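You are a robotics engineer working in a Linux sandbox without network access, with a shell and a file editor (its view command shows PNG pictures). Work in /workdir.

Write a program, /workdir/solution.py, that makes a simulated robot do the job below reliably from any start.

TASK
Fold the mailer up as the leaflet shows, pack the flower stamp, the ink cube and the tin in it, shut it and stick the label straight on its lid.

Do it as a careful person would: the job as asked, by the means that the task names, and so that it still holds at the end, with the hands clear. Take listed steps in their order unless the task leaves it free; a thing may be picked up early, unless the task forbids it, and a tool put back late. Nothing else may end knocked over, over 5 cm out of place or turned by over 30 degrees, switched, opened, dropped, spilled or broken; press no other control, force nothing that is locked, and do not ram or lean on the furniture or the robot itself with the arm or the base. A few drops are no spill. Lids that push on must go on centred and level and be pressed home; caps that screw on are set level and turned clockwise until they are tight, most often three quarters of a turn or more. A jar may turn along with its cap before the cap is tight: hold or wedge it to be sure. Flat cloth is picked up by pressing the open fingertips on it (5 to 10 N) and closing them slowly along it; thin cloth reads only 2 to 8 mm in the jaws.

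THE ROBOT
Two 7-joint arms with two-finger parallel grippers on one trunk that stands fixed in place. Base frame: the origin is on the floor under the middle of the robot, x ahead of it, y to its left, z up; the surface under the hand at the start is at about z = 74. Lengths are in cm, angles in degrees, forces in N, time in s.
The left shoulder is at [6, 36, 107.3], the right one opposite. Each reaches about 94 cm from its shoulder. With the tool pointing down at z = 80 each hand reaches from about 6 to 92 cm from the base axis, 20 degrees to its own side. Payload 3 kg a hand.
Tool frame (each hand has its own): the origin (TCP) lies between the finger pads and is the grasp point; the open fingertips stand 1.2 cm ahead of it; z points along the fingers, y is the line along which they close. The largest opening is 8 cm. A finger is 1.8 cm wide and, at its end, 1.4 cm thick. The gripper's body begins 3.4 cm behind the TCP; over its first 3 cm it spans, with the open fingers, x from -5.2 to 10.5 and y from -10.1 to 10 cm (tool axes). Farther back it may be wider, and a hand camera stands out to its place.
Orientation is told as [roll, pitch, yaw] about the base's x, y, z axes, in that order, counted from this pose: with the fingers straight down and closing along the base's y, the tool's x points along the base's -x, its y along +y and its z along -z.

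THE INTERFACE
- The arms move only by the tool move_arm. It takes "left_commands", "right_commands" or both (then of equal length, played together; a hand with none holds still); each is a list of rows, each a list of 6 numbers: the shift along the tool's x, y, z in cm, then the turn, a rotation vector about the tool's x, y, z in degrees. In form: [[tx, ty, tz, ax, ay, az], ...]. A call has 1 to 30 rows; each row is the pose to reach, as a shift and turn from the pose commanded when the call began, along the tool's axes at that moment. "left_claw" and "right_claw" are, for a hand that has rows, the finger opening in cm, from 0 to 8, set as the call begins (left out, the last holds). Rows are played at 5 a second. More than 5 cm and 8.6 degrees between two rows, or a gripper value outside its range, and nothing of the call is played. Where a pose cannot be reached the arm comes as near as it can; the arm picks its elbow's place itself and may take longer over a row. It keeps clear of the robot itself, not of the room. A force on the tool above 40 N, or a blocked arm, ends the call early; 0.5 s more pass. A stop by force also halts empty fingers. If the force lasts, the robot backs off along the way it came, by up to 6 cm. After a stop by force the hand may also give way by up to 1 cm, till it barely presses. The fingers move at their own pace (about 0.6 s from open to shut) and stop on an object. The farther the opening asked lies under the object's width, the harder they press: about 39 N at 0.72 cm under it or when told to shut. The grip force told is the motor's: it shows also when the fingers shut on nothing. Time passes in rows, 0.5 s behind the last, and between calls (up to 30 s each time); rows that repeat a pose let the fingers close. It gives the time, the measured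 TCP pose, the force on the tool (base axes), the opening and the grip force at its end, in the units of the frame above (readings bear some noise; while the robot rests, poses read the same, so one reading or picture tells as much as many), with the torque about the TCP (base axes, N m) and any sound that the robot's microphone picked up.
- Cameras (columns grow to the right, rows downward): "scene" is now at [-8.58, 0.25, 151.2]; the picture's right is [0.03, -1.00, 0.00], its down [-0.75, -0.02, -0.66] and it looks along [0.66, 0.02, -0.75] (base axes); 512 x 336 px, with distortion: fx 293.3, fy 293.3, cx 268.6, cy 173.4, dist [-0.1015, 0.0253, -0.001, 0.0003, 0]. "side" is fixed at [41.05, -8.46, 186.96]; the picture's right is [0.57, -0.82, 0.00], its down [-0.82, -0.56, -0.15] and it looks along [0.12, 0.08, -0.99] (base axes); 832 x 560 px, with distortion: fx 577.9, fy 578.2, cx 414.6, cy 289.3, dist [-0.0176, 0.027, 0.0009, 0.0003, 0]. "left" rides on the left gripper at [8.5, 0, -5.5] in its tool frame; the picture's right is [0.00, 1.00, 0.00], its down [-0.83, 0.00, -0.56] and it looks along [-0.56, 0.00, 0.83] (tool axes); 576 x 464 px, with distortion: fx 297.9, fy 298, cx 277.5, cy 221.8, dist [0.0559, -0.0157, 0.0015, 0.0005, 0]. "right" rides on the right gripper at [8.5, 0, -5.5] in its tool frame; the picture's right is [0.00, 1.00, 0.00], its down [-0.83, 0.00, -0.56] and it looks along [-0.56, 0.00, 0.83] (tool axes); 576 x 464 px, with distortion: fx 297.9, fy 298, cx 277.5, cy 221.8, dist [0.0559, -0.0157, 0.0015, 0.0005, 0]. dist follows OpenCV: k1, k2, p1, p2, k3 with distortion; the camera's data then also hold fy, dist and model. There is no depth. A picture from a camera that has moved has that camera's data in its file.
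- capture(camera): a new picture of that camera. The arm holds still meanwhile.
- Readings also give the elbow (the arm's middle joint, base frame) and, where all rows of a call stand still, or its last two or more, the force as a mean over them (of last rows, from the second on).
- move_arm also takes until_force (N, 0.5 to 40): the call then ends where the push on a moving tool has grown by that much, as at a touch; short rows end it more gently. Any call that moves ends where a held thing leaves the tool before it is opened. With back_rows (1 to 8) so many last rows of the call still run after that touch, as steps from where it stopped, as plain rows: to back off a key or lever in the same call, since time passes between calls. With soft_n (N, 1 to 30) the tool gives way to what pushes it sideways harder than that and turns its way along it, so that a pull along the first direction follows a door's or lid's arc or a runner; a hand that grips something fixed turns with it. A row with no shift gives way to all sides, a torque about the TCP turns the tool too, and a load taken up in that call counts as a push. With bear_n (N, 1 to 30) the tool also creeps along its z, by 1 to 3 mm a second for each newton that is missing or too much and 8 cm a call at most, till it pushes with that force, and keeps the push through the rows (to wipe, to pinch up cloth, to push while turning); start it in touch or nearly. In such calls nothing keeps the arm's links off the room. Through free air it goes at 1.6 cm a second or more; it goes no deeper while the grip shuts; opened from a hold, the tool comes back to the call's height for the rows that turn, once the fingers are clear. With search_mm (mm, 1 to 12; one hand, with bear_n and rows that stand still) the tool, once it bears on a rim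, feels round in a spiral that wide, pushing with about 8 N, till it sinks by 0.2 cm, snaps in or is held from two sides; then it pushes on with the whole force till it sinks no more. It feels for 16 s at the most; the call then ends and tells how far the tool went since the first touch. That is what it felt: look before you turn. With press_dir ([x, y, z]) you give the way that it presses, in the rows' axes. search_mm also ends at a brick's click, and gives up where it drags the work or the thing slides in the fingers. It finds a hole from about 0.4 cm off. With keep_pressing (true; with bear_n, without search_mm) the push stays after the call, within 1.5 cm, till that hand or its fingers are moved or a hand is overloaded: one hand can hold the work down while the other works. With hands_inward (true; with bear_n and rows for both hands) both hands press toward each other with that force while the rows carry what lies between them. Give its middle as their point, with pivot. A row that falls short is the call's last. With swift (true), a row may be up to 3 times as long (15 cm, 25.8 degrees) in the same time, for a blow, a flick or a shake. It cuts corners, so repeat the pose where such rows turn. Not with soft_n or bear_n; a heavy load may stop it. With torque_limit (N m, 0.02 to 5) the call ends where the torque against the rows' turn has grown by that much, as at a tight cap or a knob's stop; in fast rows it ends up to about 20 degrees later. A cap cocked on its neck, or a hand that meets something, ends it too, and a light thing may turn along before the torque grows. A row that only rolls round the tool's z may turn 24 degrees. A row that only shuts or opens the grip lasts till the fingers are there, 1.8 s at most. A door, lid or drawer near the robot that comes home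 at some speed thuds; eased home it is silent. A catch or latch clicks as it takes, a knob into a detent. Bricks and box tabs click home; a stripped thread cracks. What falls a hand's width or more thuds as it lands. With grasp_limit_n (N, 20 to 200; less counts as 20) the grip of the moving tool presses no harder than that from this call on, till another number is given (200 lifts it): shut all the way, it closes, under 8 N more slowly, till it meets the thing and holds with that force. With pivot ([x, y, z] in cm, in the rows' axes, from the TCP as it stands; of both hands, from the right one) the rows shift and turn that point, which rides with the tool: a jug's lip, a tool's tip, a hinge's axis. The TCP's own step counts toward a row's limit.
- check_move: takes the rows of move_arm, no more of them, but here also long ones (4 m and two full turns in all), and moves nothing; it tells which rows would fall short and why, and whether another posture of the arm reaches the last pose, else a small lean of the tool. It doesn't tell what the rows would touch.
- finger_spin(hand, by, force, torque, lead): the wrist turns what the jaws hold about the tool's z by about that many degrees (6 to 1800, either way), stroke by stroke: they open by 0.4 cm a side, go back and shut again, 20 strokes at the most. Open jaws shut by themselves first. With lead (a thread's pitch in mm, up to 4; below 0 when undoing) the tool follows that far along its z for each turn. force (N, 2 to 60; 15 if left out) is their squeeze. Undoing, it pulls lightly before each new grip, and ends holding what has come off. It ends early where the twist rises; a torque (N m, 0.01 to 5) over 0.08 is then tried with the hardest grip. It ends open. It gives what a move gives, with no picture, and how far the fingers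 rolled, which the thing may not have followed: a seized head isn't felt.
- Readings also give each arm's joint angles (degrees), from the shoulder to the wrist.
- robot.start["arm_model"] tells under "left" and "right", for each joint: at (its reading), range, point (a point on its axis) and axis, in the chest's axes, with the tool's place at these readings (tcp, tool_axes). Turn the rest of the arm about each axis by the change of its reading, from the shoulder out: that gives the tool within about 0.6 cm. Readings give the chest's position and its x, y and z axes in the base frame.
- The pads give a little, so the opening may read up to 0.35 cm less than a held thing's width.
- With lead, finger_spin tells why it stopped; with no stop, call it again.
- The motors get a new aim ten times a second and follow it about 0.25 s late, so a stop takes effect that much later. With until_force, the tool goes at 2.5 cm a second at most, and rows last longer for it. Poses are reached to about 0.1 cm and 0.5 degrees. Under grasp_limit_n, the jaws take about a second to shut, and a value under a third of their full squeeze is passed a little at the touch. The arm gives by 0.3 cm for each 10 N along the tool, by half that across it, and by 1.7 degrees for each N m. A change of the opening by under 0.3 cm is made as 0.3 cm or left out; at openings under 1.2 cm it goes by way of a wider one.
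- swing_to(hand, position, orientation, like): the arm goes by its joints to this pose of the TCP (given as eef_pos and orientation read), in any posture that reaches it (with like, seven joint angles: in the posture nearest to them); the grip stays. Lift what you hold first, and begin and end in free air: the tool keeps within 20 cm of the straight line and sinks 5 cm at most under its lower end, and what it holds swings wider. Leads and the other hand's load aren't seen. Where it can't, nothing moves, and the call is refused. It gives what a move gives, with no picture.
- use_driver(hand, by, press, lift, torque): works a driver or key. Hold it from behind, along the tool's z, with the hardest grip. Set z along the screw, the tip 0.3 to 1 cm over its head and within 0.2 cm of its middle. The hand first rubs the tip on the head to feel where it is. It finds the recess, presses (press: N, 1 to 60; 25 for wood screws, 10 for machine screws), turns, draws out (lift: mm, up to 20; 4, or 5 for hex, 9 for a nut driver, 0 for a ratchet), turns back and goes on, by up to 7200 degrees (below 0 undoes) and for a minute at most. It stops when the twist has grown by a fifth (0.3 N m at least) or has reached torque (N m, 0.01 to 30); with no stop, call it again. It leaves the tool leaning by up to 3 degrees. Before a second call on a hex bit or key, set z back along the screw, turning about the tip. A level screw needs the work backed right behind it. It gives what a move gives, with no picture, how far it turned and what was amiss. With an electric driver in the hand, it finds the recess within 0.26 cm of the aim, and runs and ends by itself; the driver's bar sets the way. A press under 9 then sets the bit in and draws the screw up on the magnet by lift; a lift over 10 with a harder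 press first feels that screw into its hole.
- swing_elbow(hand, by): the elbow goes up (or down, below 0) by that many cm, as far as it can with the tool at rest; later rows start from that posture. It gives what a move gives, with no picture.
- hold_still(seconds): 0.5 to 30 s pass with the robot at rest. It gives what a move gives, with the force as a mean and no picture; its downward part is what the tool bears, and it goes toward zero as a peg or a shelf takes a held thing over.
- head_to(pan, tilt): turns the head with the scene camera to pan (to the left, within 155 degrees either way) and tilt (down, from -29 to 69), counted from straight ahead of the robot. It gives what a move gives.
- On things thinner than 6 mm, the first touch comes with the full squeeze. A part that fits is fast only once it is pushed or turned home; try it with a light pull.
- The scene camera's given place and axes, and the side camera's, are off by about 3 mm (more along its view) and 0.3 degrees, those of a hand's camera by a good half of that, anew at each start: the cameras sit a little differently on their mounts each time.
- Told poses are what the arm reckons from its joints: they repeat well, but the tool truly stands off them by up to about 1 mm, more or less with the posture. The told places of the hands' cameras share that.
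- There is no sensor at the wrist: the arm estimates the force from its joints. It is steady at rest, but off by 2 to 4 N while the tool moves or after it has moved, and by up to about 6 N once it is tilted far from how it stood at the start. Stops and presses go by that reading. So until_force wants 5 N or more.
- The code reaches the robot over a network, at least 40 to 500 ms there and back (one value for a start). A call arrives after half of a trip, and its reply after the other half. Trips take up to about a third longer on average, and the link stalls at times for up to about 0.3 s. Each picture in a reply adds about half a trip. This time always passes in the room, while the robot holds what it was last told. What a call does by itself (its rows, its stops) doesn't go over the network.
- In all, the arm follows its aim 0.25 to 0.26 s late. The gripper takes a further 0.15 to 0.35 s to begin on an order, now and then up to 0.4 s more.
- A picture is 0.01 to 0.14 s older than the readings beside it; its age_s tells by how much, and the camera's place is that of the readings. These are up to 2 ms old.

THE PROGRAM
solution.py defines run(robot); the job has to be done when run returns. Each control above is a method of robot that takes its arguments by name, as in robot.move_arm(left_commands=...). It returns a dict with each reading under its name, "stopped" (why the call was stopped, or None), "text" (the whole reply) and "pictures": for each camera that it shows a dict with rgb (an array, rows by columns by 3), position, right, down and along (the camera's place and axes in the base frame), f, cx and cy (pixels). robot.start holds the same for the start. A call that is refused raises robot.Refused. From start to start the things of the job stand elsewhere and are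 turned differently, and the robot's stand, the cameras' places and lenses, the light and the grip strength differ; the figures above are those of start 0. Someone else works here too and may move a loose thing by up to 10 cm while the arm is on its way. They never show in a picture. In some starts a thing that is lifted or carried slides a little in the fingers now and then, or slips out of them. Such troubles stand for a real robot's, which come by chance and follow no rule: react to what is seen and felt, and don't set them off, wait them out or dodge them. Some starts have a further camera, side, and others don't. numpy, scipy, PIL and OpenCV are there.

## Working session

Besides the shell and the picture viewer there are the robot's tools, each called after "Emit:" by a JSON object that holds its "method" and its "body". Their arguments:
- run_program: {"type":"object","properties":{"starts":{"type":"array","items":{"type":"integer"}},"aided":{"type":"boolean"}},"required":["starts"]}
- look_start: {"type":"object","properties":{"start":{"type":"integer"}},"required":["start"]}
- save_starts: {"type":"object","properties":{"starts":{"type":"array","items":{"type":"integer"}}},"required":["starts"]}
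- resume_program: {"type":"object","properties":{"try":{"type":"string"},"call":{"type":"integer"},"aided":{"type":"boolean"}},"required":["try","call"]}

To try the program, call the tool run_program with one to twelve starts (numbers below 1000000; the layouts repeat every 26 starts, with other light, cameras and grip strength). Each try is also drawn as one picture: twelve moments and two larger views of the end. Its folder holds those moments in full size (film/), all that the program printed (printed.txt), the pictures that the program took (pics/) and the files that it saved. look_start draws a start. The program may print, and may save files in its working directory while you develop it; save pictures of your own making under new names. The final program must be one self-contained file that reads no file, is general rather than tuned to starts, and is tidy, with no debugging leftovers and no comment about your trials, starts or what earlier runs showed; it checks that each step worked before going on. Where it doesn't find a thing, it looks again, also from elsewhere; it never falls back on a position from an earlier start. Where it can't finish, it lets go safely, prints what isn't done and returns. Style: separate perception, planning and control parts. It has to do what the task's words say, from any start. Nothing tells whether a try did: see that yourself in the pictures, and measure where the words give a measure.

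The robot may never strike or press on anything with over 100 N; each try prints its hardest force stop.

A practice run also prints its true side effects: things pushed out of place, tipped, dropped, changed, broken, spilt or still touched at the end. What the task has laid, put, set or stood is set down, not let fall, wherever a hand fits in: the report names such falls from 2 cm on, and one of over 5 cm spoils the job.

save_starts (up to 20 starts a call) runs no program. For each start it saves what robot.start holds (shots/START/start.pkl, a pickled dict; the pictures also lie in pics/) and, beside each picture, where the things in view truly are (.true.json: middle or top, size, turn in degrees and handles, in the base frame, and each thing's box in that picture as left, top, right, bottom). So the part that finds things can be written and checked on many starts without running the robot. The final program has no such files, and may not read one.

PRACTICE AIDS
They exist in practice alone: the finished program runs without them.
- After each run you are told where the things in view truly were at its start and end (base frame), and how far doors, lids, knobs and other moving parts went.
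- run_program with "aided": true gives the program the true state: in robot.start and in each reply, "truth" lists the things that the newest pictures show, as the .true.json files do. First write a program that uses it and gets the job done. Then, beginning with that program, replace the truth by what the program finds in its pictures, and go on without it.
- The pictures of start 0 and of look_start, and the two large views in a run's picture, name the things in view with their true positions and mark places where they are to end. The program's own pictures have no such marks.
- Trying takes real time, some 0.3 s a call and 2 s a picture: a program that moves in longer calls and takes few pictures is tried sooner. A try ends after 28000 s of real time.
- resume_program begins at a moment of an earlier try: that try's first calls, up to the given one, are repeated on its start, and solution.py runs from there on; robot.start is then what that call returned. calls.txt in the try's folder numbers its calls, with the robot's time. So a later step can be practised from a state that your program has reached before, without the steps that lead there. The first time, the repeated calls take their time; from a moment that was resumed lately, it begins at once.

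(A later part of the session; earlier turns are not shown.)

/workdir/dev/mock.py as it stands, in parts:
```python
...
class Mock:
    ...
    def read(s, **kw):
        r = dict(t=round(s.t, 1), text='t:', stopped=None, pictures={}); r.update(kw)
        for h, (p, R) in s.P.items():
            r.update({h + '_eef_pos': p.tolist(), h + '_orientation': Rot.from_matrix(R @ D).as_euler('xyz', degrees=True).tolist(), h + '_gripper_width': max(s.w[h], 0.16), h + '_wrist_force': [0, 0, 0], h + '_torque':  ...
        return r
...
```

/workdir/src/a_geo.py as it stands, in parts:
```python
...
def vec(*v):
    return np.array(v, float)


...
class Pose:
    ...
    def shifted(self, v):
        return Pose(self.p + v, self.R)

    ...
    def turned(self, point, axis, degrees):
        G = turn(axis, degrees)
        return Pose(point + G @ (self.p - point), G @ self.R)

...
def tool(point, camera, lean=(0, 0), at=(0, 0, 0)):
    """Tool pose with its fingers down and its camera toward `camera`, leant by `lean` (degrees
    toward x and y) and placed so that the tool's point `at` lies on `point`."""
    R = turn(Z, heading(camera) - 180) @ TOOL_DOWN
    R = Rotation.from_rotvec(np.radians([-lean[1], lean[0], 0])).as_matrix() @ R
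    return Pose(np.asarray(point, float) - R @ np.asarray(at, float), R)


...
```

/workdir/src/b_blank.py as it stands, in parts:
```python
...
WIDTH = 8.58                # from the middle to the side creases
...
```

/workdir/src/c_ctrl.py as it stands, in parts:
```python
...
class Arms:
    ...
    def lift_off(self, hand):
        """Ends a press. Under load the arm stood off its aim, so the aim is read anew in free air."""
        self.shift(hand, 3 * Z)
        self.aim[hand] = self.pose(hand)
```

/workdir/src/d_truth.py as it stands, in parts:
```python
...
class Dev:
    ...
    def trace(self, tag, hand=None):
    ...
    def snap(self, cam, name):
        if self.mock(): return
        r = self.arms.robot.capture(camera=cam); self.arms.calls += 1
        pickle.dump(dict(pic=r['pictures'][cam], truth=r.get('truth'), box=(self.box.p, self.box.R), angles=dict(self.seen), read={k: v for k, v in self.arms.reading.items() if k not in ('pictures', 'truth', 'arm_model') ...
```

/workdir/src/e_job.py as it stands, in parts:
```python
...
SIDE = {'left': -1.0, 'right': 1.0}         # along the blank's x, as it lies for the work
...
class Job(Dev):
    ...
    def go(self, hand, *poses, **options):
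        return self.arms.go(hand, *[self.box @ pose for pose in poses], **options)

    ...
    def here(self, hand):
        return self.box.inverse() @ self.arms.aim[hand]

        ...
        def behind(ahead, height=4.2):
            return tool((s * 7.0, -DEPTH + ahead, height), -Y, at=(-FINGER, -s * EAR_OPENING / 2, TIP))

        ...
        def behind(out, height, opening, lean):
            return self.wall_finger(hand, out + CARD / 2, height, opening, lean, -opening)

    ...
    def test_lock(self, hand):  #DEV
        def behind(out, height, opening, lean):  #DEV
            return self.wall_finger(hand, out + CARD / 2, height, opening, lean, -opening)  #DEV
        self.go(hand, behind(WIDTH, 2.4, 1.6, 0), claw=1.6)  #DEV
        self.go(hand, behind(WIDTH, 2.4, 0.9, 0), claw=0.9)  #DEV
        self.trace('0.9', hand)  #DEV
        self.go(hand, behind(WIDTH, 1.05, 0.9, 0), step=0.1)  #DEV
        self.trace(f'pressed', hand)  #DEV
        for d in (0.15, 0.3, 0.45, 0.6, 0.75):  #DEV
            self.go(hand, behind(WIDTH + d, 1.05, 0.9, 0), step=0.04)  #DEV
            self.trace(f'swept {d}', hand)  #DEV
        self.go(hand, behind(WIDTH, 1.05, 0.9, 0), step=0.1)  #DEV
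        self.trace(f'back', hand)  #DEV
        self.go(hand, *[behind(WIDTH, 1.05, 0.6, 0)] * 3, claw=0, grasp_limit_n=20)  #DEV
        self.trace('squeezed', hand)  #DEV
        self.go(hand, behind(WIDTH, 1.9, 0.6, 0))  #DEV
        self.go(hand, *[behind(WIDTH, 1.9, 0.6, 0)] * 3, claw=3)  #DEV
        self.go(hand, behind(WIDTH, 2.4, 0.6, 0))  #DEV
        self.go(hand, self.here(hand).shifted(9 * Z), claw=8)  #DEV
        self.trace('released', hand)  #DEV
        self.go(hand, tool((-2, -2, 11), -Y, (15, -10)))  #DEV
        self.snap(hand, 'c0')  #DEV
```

Emit:
{"method": "resume_program", "body": {"try": "runs/041_start25", "call": 100, "aided": true}}

```text
start 25: the program ran to its end; ended at 261 s after 3 calls; force stops 1, the hardest at 40 N; side effects: kit box right inner is still touched; kit box left roll is still touched; picture: runs/044_start25/film.png
truly, at the start (base frame, cm): mailer middle [50.1, -3.6, 74.1], turned -84.0 degrees; flower stamp middle [59.6, 36.7, 75.8], turned -58.0 degrees; mailer inside top [50.5, -3.5, 74.2], turned -84.0 degrees; ink cube middle [52.3, 32.8, 75.8], turned -68.0 degrees; tin middle [44.9, 29.0, 75.7], turned -62.0 degrees; label middle [55.3, -38.5, 81.5], turned -76.0 degrees; mailer right back ear middle [60.1, -13.5, 74.1], turned to 0.0 degrees (shut 90.0, open 0.0); mailer right lid wing middle [69.0, -11.6, 74.1], turned to 0.0 degrees (shut 90.0, open 0.0); label feeder middle [59.5, -37.5, 77.7], turned -76.0 degrees; mailer right inner wall middle [52.1, -21.8, 74.1], turned to 0.0 degrees (shut 90.0, open 0.0); mailer right wall top middle [51.8, -18.5, 74.1], turned to 0.0 degrees (shut 90.0, open 0.0); mailer right outer wall middle [51.4, -15.2, 74.1], turned to -0.0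 degrees (shut 90.0, open 0.0); mailer back wall middle [59.0, -2.6, 74.1], turned to -0.0 degrees (shut 90.0, open 0.0); mailer lid middle [67.8, -1.6, 74.1], turned to -0.0 degrees (shut 90.0, open 0.0); project board middle [52.3, 32.8, 74.4], turned -62.0 degrees; mailer left inner wall middle [48.1, 14.6, 74.1], turned to 0.0 degrees (shut 90.0, open 0.0)
truly, at the end (base frame, cm): mailer middle [51.8, -3.8, 74.1], turned -89.0 degrees; flower stamp middle [59.6, 36.7, 75.8], turned -58.0 degrees; mailer inside top [52.2, -3.8, 74.2], turned -89.0 degrees; ink cube middle [52.3, 32.8, 75.8], turned -68.0 degrees; tin middle [44.9, 29.0, 75.7], turned -62.0 degrees; label middle [55.3, -38.5, 81.5], turned -76.0 degrees; mailer left outer wall middle [51.6, 4.8, 77.2], turned to 90.3 degrees (shut 90.0, open 0.0); mailer left inner wall middle [51.6, 4.3, 77.4], turned to 105.4 degrees (shut 90.0, open 0.0); mailer right inner wall middle [52.2, -22.1, 74.1], turned to 0.4 degrees (shut 90.0, open 0.0); mailer left front ear middle [48.2, 4.5, 77.2], turned to 90.0 degrees (shut 90.0, open 0.0); mailer right wall top middle [52.2, -18.8, 74.1], turned to -0.5 degrees (shut 90.0, open 0.0); mailer left wall top middle [51.6, 4.5, 80.4], turned to 73.7 degrees (shut 90.0, open 0.0); mailer left back ear middle [55.2, 4.6, 77.3], turned to 89.9 degrees (shut 90.0, open 0.0); mailer right outer wall middle [52.1, -15.5, 74.1], turned to 0.0 degrees (shut 90.0, open 0.0); mailer right front ear middle [46.0, -14.9, 77.0], turned to -0.9 degrees (shut 90.0, open 0.0); mailer front wall middle [45.8, -3.9, 77.2], turned to 86.4 degrees (shut 90.0, open 0.0)
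truly, parts that move: mailer right back ear turns from 90 (shut) to 0 (open) degrees: 0 at the start, 0 to 0 on the way, 0 at the end; mailer right lid wing turns from 90 (shut) to 0 (open) degrees: 0 at the start, 0 to 0 on the way, 0 at the end; mailer right inner wall turns from 90 (shut) to 0 (open) degrees: 0 at the start, 0 to 1.5 on the way, 0.4 at the end; mailer right wall top turns from 90 (shut) to 0 (open) degrees: 0 at the start, -1.5 to 0.4 on the way, -0.5 at the end; mailer right outer wall turns from 90 (shut) to 0 (open) degrees: -0 at the start, -2.1 to -0 on the way, 0 at the end; mailer back wall turns from 90 (shut) to 0 (open) degrees: -0 at the start, -0 to -0 on the way, -0 at the end; mailer lid turns from 90 (shut) to 0 (open) degrees: -0 at the start, -0 to -0 on the way, -0 at the end; mailer left inner wall turns from 90 (shut) to 0 (open) degrees: 0 at the start, 0 to 135.9 on the way, 105.4 at the end
```

```bash
cd /workdir && ./L 1 190 | sed 's/ q=.*//' | sed 's/ Lfe=.. Lbe=..//'
```

```text
/workdir/runs/044_start25 05:21:43
== test_lock('left') call 0
257 0.9: (51.7,-3.8,0.3 -89 0) F=86 Lo=90 Lt=45 Li=129 Ro=-2 | l p=[-8.14 -1.    3.57] F=[ 2.4 -0.1 -0.6] w=1.03
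   >> 260.8 ['stopped in row 14 (left hand): the force on the tool passed its limit at 40 N (the readings are from after the stop); the commanded pose is now the measured one']
['line 727, in run', 'e 1, in <module>', 'line 701, in test_lock', 'line 355, in go', 'line 252, in go', 'line 223, in move', 'line 248, in _play', "    raise Trouble('a move was cut short')
== end call 3
```

```bash
cd /workdir && python3 - <<'EOF'
s=open('src/e_job.py').read()
a=s.index("        self.go(hand, behind(WIDTH, 1.05, 0.9, 0), step=0.1)  #DEV\n        self.trace(f'pressed'")
s=s[:a]+'''        self.go(hand, behind(WIDTH, 1.85, 0.9, 0), step=0.1)  #DEV
        self.go(hand, *[self.here(hand)] * 6, bear_n=20)  #DEV
        self.trace(f'pressed', hand)  #DEV
        for d in (0.15, 0.15, 0.15, 0.15, -0.6):  #DEV
            self.go(hand, self.here(hand).shifted(SIDE[hand] * d * X), step=0.04 if d > 0 else 0.1, bear_n=20)  #DEV
            self.trace(f'swept {d}', hand)  #DEV
        self.go(hand, *[self.here(hand)] * 3, claw=0, grasp_limit_n=20)  #DEV
        self.trace('squeezed', hand)  #DEV
        self.go(hand, *[self.here(hand)] * 3, claw=3)  #DEV
        self.arms.lift_off(hand)  #DEV
        self.go(hand, self.here(hand).shifted(6 * Z), claw=8)  #DEV
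        self.trace('released', hand)  #DEV
        self.go(hand, tool((-2, -2, 11), -Y, (15, -10)))  #DEV
        self.snap(hand, 'c0')  #DEV
'''
open('src/e_job.py','w').write(s)
EOF
./build "test_lock('left')"
```

```text
(no output)
```

Emit:
{"method": "resume_program", "body": {"try": "runs/041_start25", "call": 100, "aided": true}}

```text
start 25: the program ran to its end; ended at 277 s after 15 calls; force stops 0; side effects: kit box right inner is still touched; picture: runs/045_start25/film.png
truly, at the start (base frame, cm): mailer middle [50.1, -3.6, 74.1], turned -84.0 degrees; flower stamp middle [59.6, 36.7, 75.8], turned -58.0 degrees; mailer inside top [50.5, -3.5, 74.2], turned -84.0 degrees; ink cube middle [52.3, 32.8, 75.8], turned -68.0 degrees; tin middle [44.9, 29.0, 75.7], turned -62.0 degrees; label middle [55.3, -38.5, 81.5], turned -76.0 degrees; mailer right back ear middle [60.1, -13.5, 74.1], turned to 0.0 degrees (shut 90.0, open 0.0); mailer right lid wing middle [69.0, -11.6, 74.1], turned to 0.0 degrees (shut 90.0, open 0.0); label feeder middle [59.5, -37.5, 77.7], turned -76.0 degrees; mailer right inner wall middle [52.1, -21.8, 74.1], turned to 0.0 degrees (shut 90.0, open 0.0); mailer right wall top middle [51.8, -18.5, 74.1], turned to 0.0 degrees (shut 90.0, open 0.0); mailer right outer wall middle [51.4, -15.2, 74.1], turned to -0.0 degrees (shut 90.0, open 0.0); mailer back wall middle [59.0, -2.6, 74.1], turned to -0.0 degrees (shut 90.0, open 0.0); mailer lid middle [67.8, -1.6, 74.1], turned to -0.0 degrees (shut 90.0, open 0.0); project board middle [52.3, 32.8, 74.4], turned -62.0 degrees; mailer left inner wall middle [48.1, 14.6, 74.1], turned to 0.0 degrees (shut 90.0, open 0.0)
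truly, at the end (base frame, cm): mailer middle [51.8, -3.8, 74.1], turned -89.0 degrees; flower stamp middle [59.6, 36.7, 75.8], turned -58.0 degrees; mailer inside top [52.2, -3.8, 74.2], turned -89.0 degrees; ink cube middle [52.3, 32.8, 75.8], turned -68.0 degrees; tin middle [44.9, 29.0, 75.7], turned -62.0 degrees; label middle [55.3, -38.5, 81.5], turned -76.0 degrees; mailer right inner wall middle [52.2, -22.1, 74.1], turned to 1.0 degrees (shut 90.0, open 0.0); mailer right wall top middle [52.1, -18.8, 74.1], turned to -0.4 degrees (shut 90.0, open 0.0); mailer right outer wall middle [52.0, -15.5, 74.1], turned to -0.8 degrees (shut 90.0, open 0.0); mailer right front ear middle [45.9, -14.9, 77.1], turned to -0.9 degrees (shut 90.0, open 0.0); mailer left inner wall middle [51.5, 5.8, 80.3], turned to 72.6 degrees (shut 90.0, open 0.0); mailer front wall middle [45.7, -3.9, 77.2], turned to 86.3 degrees (shut 90.0, open 0.0); mailer lid middle [58.8, -3.6, 86.0], turned to 1.2 degrees (shut 90.0, open 0.0); mailer right back ear middle [58.2, -14.6, 77.1], turned to -0.8 degrees (shut 90.0, open 0.0); mailer left front ear middle [48.1, 4.5, 77.2], turned to 89.4 degrees (shut 90.0, open 0.0); mailer left back ear middle [55.2, 4.8, 77.3], turned to 86.5 degrees (shut 90.0, open 0.0)
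truly, parts that move: mailer right back ear turns from 90 (shut) to 0 (open) degrees: 0 at the start, -0.8 to 0 on the way, -0.8 at the end; mailer right lid wing turns from 90 (shut) to 0 (open) degrees: 0 at the start, 0 to 0 on the way, 0 at the end; mailer right inner wall turns from 90 (shut) to 0 (open) degrees: 0 at the start, 0 to 2 on the way, 1 at the end; mailer right wall top turns from 90 (shut) to 0 (open) degrees: 0 at the start, -1.5 to 1.2 on the way, -0.4 at the end; mailer right outer wall turns from 90 (shut) to 0 (open) degrees: -0 at the start, -4.3 to -0 on the way, -0.8 at the end; mailer back wall turns from 90 (shut) to 0 (open) degrees: -0 at the start, -0 to -0 on the way, -0 at the end; mailer lid turns from 90 (shut) to 0 (open) degrees: -0 at the start, -0 to 1.2 on the way, 1.2 at the end; mailer left inner wall turns from 90 (shut) to 0 (open) degrees: 0 at the start, 0 to 135.9 on the way, 72.6 at the end
```

```bash
cd /workdir && ./L 1 190 | sed 's/ q=.*//' | sed 's/ Lfe=.. Lbe=..//'
```

```text
/workdir/runs/045_start25 05:24:17
== test_lock('left') call 0
257 0.9: (51.7,-3.8,0.1 -89 0) F=86 Lo=90 Lt=52 Li=125 | l p=[-8.24 -0.96  3.5 ] F=[ 1.2 -0.6  0. ] w=0.89
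261 pressed: (51.7,-3.8,0.1 -89 0) F=86 Lo=90 Lt=75 Li=101 | l p=[-8.1  -0.92  3.09] F=[-4.3 -6.5 21.9] w=0.99
262 swept 0.15: (51.7,-3.8,0.2 -89 0) F=86 Lo=90 Lt=75 Li=101 | l p=[-8.13 -0.91  3.08] F=[ 0.1 -3.4 20.2] w=0.96
264 swept 0.15: (51.7,-3.8,0.2 -89 1) F=86 Lo=90 Lt=75 Li=101 Ro=-2 | l p=[-8.15 -0.91  3.08] F=[ 2.4 -3.1 19.6] w=0.96
265 swept 0.15: (51.7,-3.8,0.2 -89 1) F=86 Lo=90 Lt=75 Li=101 Ro=-3 | l p=[-8.18 -0.92  3.07] F=[ 7.2 -2.8 18.5] w=0.95
266 swept 0.15: (51.7,-3.8,0.3 -89 1) F=86 Lo=90 Lt=75 Li=101 Ro=-4 Ri=2 | l p=[-8.21 -0.92  3.08] F=[ 9.4 -2.9 18. ] w=0.97
268 swept -0.6: (51.7,-3.8,0.1 -89 0) F=86 Lo=90 Lt=75 Li=101 | l p=[-8.14 -0.92  3.08] F=[-3.5 -3.6 20.3] w=0.97
270 squeezed: (51.7,-3.8,0.1 -89 0) F=86 Lo=90 Lt=74 Li=103 | l p=[-8.19 -0.91  3.07] F=[-4.1 -4.1 21.2] w=0.84
275 released: f~85 (51.8,-3.8,0.1 -89 0) Lo=52 Lt=39 Li=73 | l p=[-8.23 -0.88 11.19] F=[ 0.4 -0.9 -0.9] w=8.0
== end call 15
```

```bash
cd /workdir && python3 - <<'EOF'
s=open('src/e_job.py').read()
a=s.index("        self.go(hand, *[self.here(hand)] * 6, bear_n=20)")
s=s[:a]+'''        self.go(hand, *[self.here(hand)] * 6, bear_n=20)  #DEV
        self.trace(f'pressed', hand)  #DEV
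        self.go(hand, *[self.here(hand)] * 6, bear_n=12)  #DEV
        self.trace(f'eased', hand)  #DEV
        for d in (1.5, 1.5, 1.5, 1.5, -6):  #DEV
            p = self.here(hand)  #DEV
            self.go(hand, p.turned(p @ vec(0, 0, -3.4), Y, -SIDE[hand] * d), swing=0.4 if d > 0 else 1.5, bear_n=12)  #DEV
            self.trace(f'rolled {d}', hand)  #DEV
        self.go(hand, *[self.here(hand)] * 8, claw=0, grasp_limit_n=20, bear_n=12)  #DEV
        self.trace('squeezed', hand)  #DEV
        self.go(hand, *[self.here(hand)] * 6, bear_n=30)  #DEV
        self.trace('30 N', hand)  #DEV
        self.go(hand, *[self.here(hand)] * 3, claw=3)  #DEV
        self.arms.lift_off(hand)  #DEV
        self.go(hand, self.here(hand).shifted(6 * Z), claw=8)  #DEV
        self.trace('released', hand)  #DEV
        self.go(hand, tool((-2, -2, 11), -Y, (15, -10)))  #DEV
        self.snap(hand, 'c0')  #DEV
'''
open('src/e_job.py','w').write(s)
EOF
./build "test_lock('left')"
```

```text
(no output)
```

Emit:
{"method": "resume_program", "body": {"try": "runs/041_start25", "call": 100, "aided": true}}

```text
start 25: the program ran to its end; ended at 283 s after 18 calls; force stops 0; side effects: kit box right inner is still touched; picture: runs/046_start25/film.png
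truly, at the start (base frame, cm): mailer middle [50.1, -3.6, 74.1], turned -84.0 degrees; flower stamp middle [59.6, 36.7, 75.8], turned -58.0 degrees; mailer inside top [50.5, -3.5, 74.2], turned -84.0 degrees; ink cube middle [52.3, 32.8, 75.8], turned -68.0 degrees; tin middle [44.9, 29.0, 75.7], turned -62.0 degrees; label middle [55.3, -38.5, 81.5], turned -76.0 degrees; mailer right back ear middle [60.1, -13.5, 74.1], turned to 0.0 degrees (shut 90.0, open 0.0); mailer right lid wing middle [69.0, -11.6, 74.1], turned to 0.0 degrees (shut 90.0, open 0.0); label feeder middle [59.5, -37.5, 77.7], turned -76.0 degrees; mailer right inner wall middle [52.1, -21.8, 74.1], turned to 0.0 degrees (shut 90.0, open 0.0); mailer right wall top middle [51.8, -18.5, 74.1], turned to 0.0 degrees (shut 90.0, open 0.0); mailer right outer wall middle [51.4, -15.2, 74.1], turned to -0.0 degrees (shut 90.0, open 0.0); mailer back wall middle [59.0, -2.6, 74.1], turned to -0.0 degrees (shut 90.0, open 0.0); mailer lid middle [67.8, -1.6, 74.1], turned to -0.0 degrees (shut 90.0, open 0.0); project board middle [52.3, 32.8, 74.4], turned -62.0 degrees; mailer left inner wall middle [48.1, 14.6, 74.1], turned to 0.0 degrees (shut 90.0, open 0.0)
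truly, at the end (base frame, cm): mailer middle [51.7, -3.8, 74.1], turned -89.0 degrees; flower stamp middle [59.6, 36.7, 75.8], turned -58.0 degrees; mailer inside top [52.1, -3.8, 74.2], turned -89.0 degrees; ink cube middle [52.3, 32.8, 75.8], turned -68.0 degrees; tin middle [44.9, 29.0, 75.7], turned -62.0 degrees; label middle [55.3, -38.5, 81.5], turned -76.0 degrees; mailer right inner wall middle [52.2, -22.1, 74.1], turned to 0.9 degrees (shut 90.0, open 0.0); mailer right wall top middle [52.1, -18.8, 74.1], turned to -0.8 degrees (shut 90.0, open 0.0); mailer right outer wall middle [52.0, -15.5, 74.1], turned to -0.0 degrees (shut 90.0, open 0.0); mailer left wall top middle [51.5, 4.6, 80.3], turned to 87.9 degrees (shut 90.0, open 0.0); mailer lid middle [58.2, -3.7, 86.0], turned to 0.9 degrees (shut 90.0, open 0.0); mailer right front ear middle [45.9, -14.9, 77.0], turned to -0.9 degrees (shut 90.0, open 0.0); mailer front wall middle [45.7, -3.9, 77.2], turned to 87.0 degrees (shut 90.0, open 0.0); mailer right back ear middle [58.0, -14.6, 77.0], turned to -0.8 degrees (shut 90.0, open 0.0); mailer left inner wall middle [51.6, 4.3, 77.3], turned to 91.4 degrees (shut 90.0, open 0.0); mailer left front ear middle [48.1, 4.5, 77.2], turned to 89.5 degrees (shut 90.0, open 0.0)
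truly, parts that move: mailer right back ear turns from 90 (shut) to 0 (open) degrees: 0 at the start, -0.8 to 0 on the way, -0.8 at the end; mailer right lid wing turns from 90 (shut) to 0 (open) degrees: 0 at the start, 0 to 0 on the way, 0 at the end; mailer right inner wall turns from 90 (shut) to 0 (open) degrees: 0 at the start, 0 to 1.5 on the way, 0.9 at the end; mailer right wall top turns from 90 (shut) to 0 (open) degrees: 0 at the start, -1.5 to 0.6 on the way, -0.8 at the end; mailer right outer wall turns from 90 (shut) to 0 (open) degrees: -0 at the start, -2.4 to -0 on the way, -0 at the end; mailer back wall turns from 90 (shut) to 0 (open) degrees: -0 at the start, -0 to -0 on the way, -0 at the end; mailer lid turns from 90 (shut) to 0 (open) degrees: -0 at the start, -0 to 0.9 on the way, 0.9 at the end; mailer left inner wall turns from 90 (shut) to 0 (open) degrees: 0 at the start, 0 to 135.9 on the way, 91.4 at the end
```

```bash
cd /workdir && ./L 1 190 | sed 's/ q=.*//' | sed 's/ Lfe=.. Lbe=..//'
```

```text
/workdir/runs/046_start25 05:28:53
== test_lock('left') call 0
257 0.9: (51.7,-3.8,0.3 -89 0) F=86 Lo=90 Lt=45 Li=129 Ro=-2 | l p=[-8.14 -1.    3.57] F=[ 2.4 -0.1 -0.6] w=1.03
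261 pressed: (51.7,-3.8,0.1 -89 0) F=86 Lo=90 Lt=75 Li=102 | l p=[-8.14 -0.92  3.07] F=[-1.3 -5.8 19.1] w=0.93
263 eased: (51.7,-3.8,0.1 -89 0) F=86 Lo=90 Lt=74 Li=102 | l p=[-8.14 -0.92  3.07] F=[-1.5 -3.7 12.2] w=0.92
   >> 264.4 ['stopped in row 4 (left hand): the held thing left the tool; the commanded pose is now the measured one']
265 rolled 1.5: (51.7,-3.8,0.1 -89 0) F=86 Lo=90 Lt=73 Li=105 | l p=[-8.15 -0.89  3.08] F=[-1.4 -3.9  9.1] w=0.89
267 rolled 1.5: (51.7,-3.8,0.1 -89 0) F=86 Lo=90 Lt=73 Li=105 | l p=[-8.15 -0.85  3.1 ] F=[-0.6 -3.6 11.8] w=0.91
268 rolled 1.5: (51.7,-3.8,0.1 -89 0) F=86 Lo=90 Lt=73 Li=105 | l p=[-8.14 -0.83  3.1 ] F=[ 1.  -2.5 11.6] w=0.93
270 rolled 1.5: (51.7,-3.8,0.1 -89 0) F=86 Lo=90 Lt=83 Li=97 | l p=[-8.27 -0.8   3.03] F=[ 1.5  0.5 11.9] w=0.9
271 rolled -6: (51.7,-3.8,0.2 -89 1) F=86 Lo=90 Lt=88 Li=92 Ro=-2 | l p=[-8.14 -0.82  3.  ] F=[-4.  -1.  12.2] w=0.96
   >> 274.0 ['heard: click, click']
274 squeezed: (51.7,-3.8,0.1 -89 0) F=86 Lo=90 Lt=89 Li=91 | l p=[-8.21 -0.79  2.96] F=[-4.7 -2.7 13.1] w=0.6
276 30 N: (51.7,-3.8,0.1 -89 0) F=86 Lo=90 Lt=89 Li=91 | l p=[-8.21 -0.78  2.95] F=[-9.  -7.8 30. ] w=0.6
281 released: f~87 (51.7,-3.8,0.1 -89 0) Lo=90 Lt=88 Li=91 | l p=[-8.14 -0.81 10.79] F=[-0.4 -1.3 -1.1] w=8.0
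== end call 18
```

```bash
cd /workdir && cat dev/runmock.py dev/mock.py dev/chk.py; sed -n 1,40p dev/layouts.py
```

```text
import sys, os; sys.path.insert(0, '/workdir/dev'); os.chdir('/workdir/tmp')
from mock import Mock
from multiprocessing import Pool
def one(n):
    g = {}; exec(open('/workdir/solution.py').read().replace("open('log.txt', 'w')", "__import__('sys').stdout"), g)
    m = Mock(n); g['run'](m); return f"{n} ({m.T['mailer']['yaw']:.0f}) t={m.t:.0f} " + m.summary(float(os.environ.get('LIM', 2)))
if __name__ == '__main__':
    for r in Pool(2).imap(one, [int(a) for a in sys.argv[1:]] or range(26)): print(r)
"""kinematic stand-in for the robot: reach, arm against arm, hands against the room"""
import sys, os, numpy as np
sys.path.insert(0, '/workdir/dev')
from layouts import layout
from chk import Kin, hand_world, _S, cKDTree, Rot, poly_dist
import pickle
D = np.diag([-1., 1, -1])
def boxdist(P, t, top):
    a = np.radians(t['yaw']); q = (P[:, :2] - t['centre'][:2]) @ np.array([[np.cos(a), -np.sin(a)], [np.sin(a), np.cos(a)]])
    d = np.column_stack([np.abs(q) - np.array(t['size'][:2]) / 2, P[:, 2] - top])
    return np.linalg.norm(np.maximum(d, 0), axis=1) + np.minimum(d.max(1), 0)
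class Mock:
    class Refused(Exception): pass
    def __init__(s, n):
        s.start = pickle.load(open(f'/workdir/shots/{n}/start.pkl', 'rb')); s.T = layout(n); s.t = 0; s.tag = ''; s.worst = {}; s.panels = None
        s.K = {h: Kin(s.start['arm_model'][h]) for h in ('left', 'right')}; s.q = {h: s.K[h].at.copy() for h in s.K}
        s.P = {h: (np.array(s.start[h + '_eef_pos']), Rot.from_euler('xyz', s.start[h + '_orientation'], degrees=True).as_matrix() @ D) for h in s.K}
        s.w = {h: 8.0 for h in s.K}; s.cache = {}
    def note(s, what, v):
        k = (s.tag, what); s.worst[k] = min(s.worst.get(k, 1e9), v)
    def read(s, **kw):
        r = dict(t=round(s.t, 1), text='t:', stopped=None, pictures={}); r.update(kw)
        for h, (p, R) in s.P.items():
            r.update({h + '_eef_pos': p.tolist(), h + '_orientation': Rot.from_matrix(R @ D).as_euler('xyz', degrees=True).tolist(), h + '_gripper_width': max(s.w[h], 0.16), h + '_wrist_force': [0, 0, 0], h + '_torque': [0, 0, 0], h + '_finger_force': 25, h + '_joint angles': s.q[h].tolist()})
        return r
    def check(s, moved):
        for h in s.K:
            if h in moved or h not in s.cache:
                s.q[h], e = s.K[h].ik(*s.P[h], s.q[h], it=14)
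                s.note(h[0] + '.reach', -e + 3 if e > 0.3 else 9); m = np.minimum(s.q[h] - s.K[h].rng[:, 0], s.K[h].rng[:, 1] - s.q[h]); s.note(f'{h[0]}.j{m.argmin() + 1}', m.min() / 2)
                parts = hand_world(*s.P[h], round(s.w[h] * 2) / 2); A = np.vstack([v[::3] for v in parts.values()]); S = s.K[h].spheres(s.q[h]); s.cache[h] = (A, S, cKDTree(A))
                B = np.vstack([v for k, v in parts.items() if k != 'finger']); s.note(h[0] + '.table', B[:, 2].min() - 74 + 1); s.note(h[0] + '.tip', (parts['finger'][:, 2].min() - 74) * 10 + 3)
                for n, top in (('label feeder', 81.6), ('project board', 76.7)):
                    if n in s.T: s.note(h[0] + '.' + n.split()[1], min(boxdist(A, s.T[n], top).min(), (boxdist(S[:, :3], s.T[n], top) - S[:, 3]).min()))
        (A, S, TA), (B, U, TB) = s.cache['left'], s.cache['right']
        s.note('arms', min((np.linalg.norm(S[:, None, :3] - U[None, :, :3], axis=2) - S[:, None, 3] - U[None, :, 3]).min(), (TA.query(U[:, :3])[0] - U[:, 3]).min(), (TB.query(S[:, :3])[0] - S[:, 3]).min()))
        s.note('hands', TA.query(B, distance_upper_bound=4)[0].min() + 1)
    def move_arm(s, until_force=None, **kw):
        rows = {h: kw[h + '_commands'] for h in s.K if h + '_commands' in kw}; P0 = dict(s.P)
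        for h in rows: s.w[h] = kw.get(h + '_claw', s.w[h])
        for k in range(len(next(iter(rows.values())))):
            for h in rows:
                r = np.array(rows[h][k]); p, R = P0[h]; new = (p + R @ r[:3], R @ Rot.from_rotvec(r[3:], degrees=True).as_matrix())
                assert np.linalg.norm(new[0] - s.P[h][0]) <= 5 and np.degrees(Rot.from_matrix(new[1].T @ s.P[h][1]).magnitude()) <= 8.6, (s.tag, 'row too long')
                s.P[h] = new; low = hand_world(*new, round(s.w[h] * 2) / 2)['finger'][:, 2].min()
                if until_force and low < 74.05:
                    s.P[h] = (new[0] + [0, 0, 74.05 - low], new[1]); s.check(rows); s.t += 1
                    return s.read(stopped='touch', text='t: as was asked')
            s.t += 0.2; s.check(rows)
        s.t += 0.7
        return s.read(stopped='touch', text='t: as was asked') if until_force else s.read()
    def hold_still(s, seconds): s.t += seconds + 0.2; return s.read()
    def summary(s, lim=2.0):
        return '; '.join(f'{t}:{w} {v:.1f}' for (t, w), v in s.worst.items() if v < lim)
"""offline checker: hand / arm geometry against the mailer"""
import itertools, pickle, os
import numpy as np, cv2
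from scipy.spatial.transform import Rotation as Rot
from scipy.spatial import cKDTree
def _boxpts(x, y, z, d=0.4):
    g = [np.linspace(a, b, max(2, int(abs(b - a) / d) + 2)) for a, b in (x, y, z)]
    P = np.array(np.meshgrid(*g, indexing='ij')).reshape(3, -1).T
    on = np.zeros(len(P), bool)
    for k, (a, b) in enumerate((x, y, z)): on |= (P[:, k] == a) | (P[:, k] == b)
    return P[on]
def hand_parts(w):
    F = []
    for s in (1, -1):
        p = _boxpts((-.9, .9), (0, 1), (-3.4, 1.2), 0.2); p[:, 1] *= np.interp(p[:, 2], [-3.4, -2.2, -0.3, 1.2], [2.6, 2.6, 1.5, 1.4]); p[:, 0] *= np.interp(p[:, 2], [-3.4, -0.3, 1.2], [1.17, 1.0, 1.0]); p[:, 1] = s * (p[:, 1] + w / 2); F.append(p)
    B = _boxpts((-1, 1), (-10.1, 10.1), (-10.5, -3.4), 0.2); B[:, 0] *= np.interp(abs(B[:, 1]), [0, 3, 10.1], [3.15, 3.1, 2.1]) * np.interp(B[:, 2], [-7, -3.4], [1, 0.7])
    C = _boxpts((-1.1, 1.1), (-1.8, 1.8), (-1.1, 1.1)) @ Rot.from_euler('y', -34, degrees=True).as_matrix().T + [9.3, 0, -6.7]
    C = np.vstack([C, np.linspace([3, 0, -9.6], [8.5, 0, -7.3], 10)])
    a = np.linspace(0, 6.28, 40); FL = np.array([[4.5 * np.cos(t), 4.5 * np.sin(t), z] for t in a for z in np.arange(-26, -10.5, 0.7)])
    return dict(finger=np.vstack(F), body=B[::3], block=_boxpts((-5.2, -3), (-2.2, 2.2), (-7.9, -3.8)), cam=C, flange=FL, plug=_boxpts((-1, 1), (-10, -4), (-12.6, -10.5)))
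_HP = {}
def hand_world(p, R, w):
    if w not in _HP: _HP[w] = hand_parts(w)
    return {k: v @ R.T + p for k, v in _HP[w].items()}
def poly_dist(P, poly):
    o = poly[0]; n = np.cross(poly[1] - o, poly[-1] - o); n /= np.linalg.norm(n); u = (poly[1] - o) / np.linalg.norm(poly[1] - o); v = np.cross(n, u)
    q = np.column_stack([(P - o) @ u, (P - o) @ v]); h = (P - o) @ n; V = np.column_stack([(poly - o) @ u, (poly - o) @ v])
    d = np.full(len(P), 1e9); inside = np.zeros(len(P), bool)
    for a, b in zip(V, np.roll(V, -1, 0)):
        t = np.clip((q - a) @ (b - a) / ((b - a) @ (b - a)), 0, 1); d = np.minimum(d, np.linalg.norm(q - a - t[:, None] * (b - a), axis=1))
        with np.errstate(all='ignore'): inside ^= ((a[1] > q[:, 1]) != (b[1] > q[:, 1])) & (q[:, 0] < (b[0] - a[0]) * (q[:, 1] - a[1]) / (b[1] - a[1]) + a[0])
    d[inside] = 0
    return np.hypot(d, h).min() - 0.075
class Kin:
    def __init__(s, m):
        s.at = np.array(m['at']); s.rng = np.array(m['range']); s.pt = np.array(m['point']) + [0, 0, 107.3]; s.ax = np.array(m['axis']); s.ax /= np.linalg.norm(s.ax, axis=1)[:, None]
        s.side = -np.sign(s.pt[0][1]) * np.sign(s.ax[5][1]); s.tcp = np.array(m['tcp']) + [0, 0, 107.3]; s.R = np.array(m['tool_axes']).T
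    def fk(s, q):
        R = np.eye(3); t = np.zeros(3); pts = []; axs = []
        for p, a, d in zip(s.pt, s.ax, np.radians(q - s.at)):
            pts.append(R @ p + t); axs.append(R @ a)
            K = np.array([[0, -a[2], a[1]], [a[2], 0, -a[0]], [-a[1], a[0], 0]]); r = np.eye(3) + np.sin(d) * K + (1 - np.cos(d)) * K @ K
            t = R @ (p - r @ p) + t; R = R @ r
        return R @ s.tcp + t, R @ s.R, np.array(pts), np.array(axs)
    def ik(s, p, R, q, it=60):
        q = np.array(q, float); mid = np.array([0, 0, 0, 110, 0, 70, -45.]); wt = np.array([.3, .3, 1, .3, .5, .5, .05])
        for i in range(it):
            p0, R0_, pts, axs = s.fk(q)
            e = np.r_[p - p0, 30 * Rot.from_matrix(R @ R0_.T).as_rotvec()]
            J = np.vstack([np.cross(axs, p0 - pts).T, 30 * axs.T]); Ji = J.T @ np.linalg.inv(J @ J.T + 2 * np.eye(6))
            n = np.linalg.norm(e); dq = Ji @ (e * min(1, 8 / (n + 1e-9)))
            if i < it - 8: dq += (np.eye(7) - Ji @ J) @ (np.radians(mid - q) * wt * 0.3)
            q = np.clip(q + np.degrees(dq), s.rng[:, 0], s.rng[:, 1])
        return q, n
    def spheres(s, q):
        p, R, pts, axs = s.fk(q); top = p - R[:, 2] * 20.7
        seg = [(pts[1], pts[2], 7), (pts[2], pts[3], 7), (pts[3], pts[4], 6.5), (pts[4], top, 5.5), (pts[4], pts[4] + axs[5] * s.side * 8, 5), (pts[4] + axs[5] * s.side * 8, pts[4] + axs[5] * s.side * 8 + (pts[3] - pts[4]) * 0.4, 3.5)]
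        return np.vstack([np.column_stack([np.linspace(a, b, 12), np.full(12, r)]) for a, b, r in seg])
_S = pickle.load(open('/workdir/shots/4/start.pkl', 'rb'))
KIN = {h: Kin(_S['arm_model'][h]) for h in ('left', 'right')}
MA = np.array([[0, 1., 0], [-1, 0, 0], [0, 0, 1]])
def report(tag, hands, polys, centres=((40, 0), (56, -8)), lim=1.0, Q={}):
    """hands: {side: (p, R, w)} in the mailer frame"""
    out = []; H = {h: hand_world(*v) for h, v in hands.items()}
    for h, parts in H.items():
        for k, P in parts.items():
            if P[:, 2].min() < lim: out.append(f'{h[0]}.{k}|table {P[:, 2].min():.2f}')
            for n, poly in polys.items():
                d = poly_dist(P, poly)
                if d < lim and not (k == 'finger' and d > 0.4): out.append(f'{h[0]}.{k}|{n} {d:.2f}')
    A = {h: np.vstack(list(p.values())) for h, p in H.items()}
    if len(A) == 2: out.append(f"hands {cKDTree(A['left']).query(A['right'])[0].min():.1f}")
    for c in centres:
        c = np.array([*c, 74.]); S = {}; txt = []
        for h, (p, R, w) in hands.items():
            key = (h, tuple(c)); q, e = KIN[h].ik(c + MA @ p, MA @ R, Q.get(key, KIN[h].at)); 
            if e < 0.3: Q[key] = q
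            m = np.minimum(q - KIN[h].rng[:, 0], KIN[h].rng[:, 1] - q)
            if e > 0.3 or m.min() < 8: txt.append(f'{h[0]}:err{e:.1f} j{m.argmin() + 1}={q[m.argmin()]:.0f}')
            sp = KIN[h].spheres(q); sp[:, :3] = (sp[:, :3] - c) @ MA; S[h] = sp
            for n in ('lid', 'tuck', 'Lw', 'Rw'):
                if n in polys:
                    d = min(poly_dist(x[None, :3], polys[n]) - x[3] for x in sp[24:])
                    if d < 2: txt.append(f'{h[0]}arm|{n} {d:.1f}')
        if len(S) == 2:
            d = (np.linalg.norm(S['left'][:, None, :3] - S['right'][None, :, :3], axis=2) - S['left'][:, None, 3] - S['right'][None, :, 3]).min()
            for a, b in (('left', 'right'), ('right', 'left')): d = min(d, (cKDTree(A[a]).query(S[b][:, :3])[0] - S[b][:, 3]).min())
            txt.append(f'arms {d:.1f}')
        out.append('[' + ' '.join(txt) + ']')
    print(tag, ' '.join(out))
import json,glob,numpy as np,pickle
def layout(s):
    T={}
    for f in glob.glob(f'/workdir/shots/{s}/pics/*.true.json'):
        for t in json.load(open(f))['things']: T[t['name']]=t
    if 'label feeder' not in T and 'label' in T:
        l=T['label']; a=np.radians(l['yaw']+90); T['label feeder']=dict(centre=[l['centre'][0]+4.25*np.cos(a),l['centre'][1]+4.25*np.sin(a),77.75],yaw=l['yaw'],size=[12,11.8,7.5])
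    if 'project board' not in T and 'ink cube' in T and 'tin' in T:
        T['project board']=dict(centre=[*T['ink cube']['centre'][:2],74.45],yaw=T['tin']['yaw'],size=[10,25,0.9])
    return T
```

```bash
cd /workdir && ls && ls src dev tmp runs | head -120 && cat build && wc -l src/*
```

```text
L
build
dev
pics
runs
shots
solution.py
src
start0
tmp
dev:
cam.py
chk.py
e1.py
e2.py
e3.py
e4.py
e5.py
e6.py
help.py
layouts.py
lib0.py
mock.py
model.py
pc.py
runmock.py

runs:
003_start4
004_start4
005_start4
006_start4
007_start4
008_start5
009_start5
010_start5
011_start19
011_start4
012_start23
012_start4
012_start6
013_start20
013_start5
014_start20
015_start20
016_start20
017_start25
017_start6
018_start25
019_start25
020_start25
021_start25
022_start25
023_start25
024_start25
025_start25
026_start25
027_start25
028_start25
029_start25
030_start25
031_start25
032_start25
033_start25
034_start25
035_start25
036_start25
037_start25
038_start25
039_start25
040_start25
041_start25
042_start25
043_start25
044_start25
045_start25
046_start25

src:
a_geo.py
b_blank.py
c_ctrl.py
d_truth.py
e_job.py
z_run.py

tmp:
a.png
a.txt
b.png
b.txt
geo.py
h.py
leaf.png
log.txt
m0.png
m1.png
m2.png
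mk.py
mont.py
o.png
o.py
o1
o2
o3
o4
sum.py
t.py
t1.py
t2.py
t3.py
t4.py
tab.py
#!/bin/bash
cd /workdir; cat src/a_geo.py src/b_blank.py src/c_ctrl.py src/d_truth.py src/e_job.py src/z_run.py > solution.py
python3 -c "import sys; print('STAGES =', sys.argv[1:])" "$@" >> solution.py
  109 src/a_geo.py
   66 src/b_blank.py
  105 src/c_ctrl.py
   35 src/d_truth.py
  404 src/e_job.py
   14 src/z_run.py
  733 total
```

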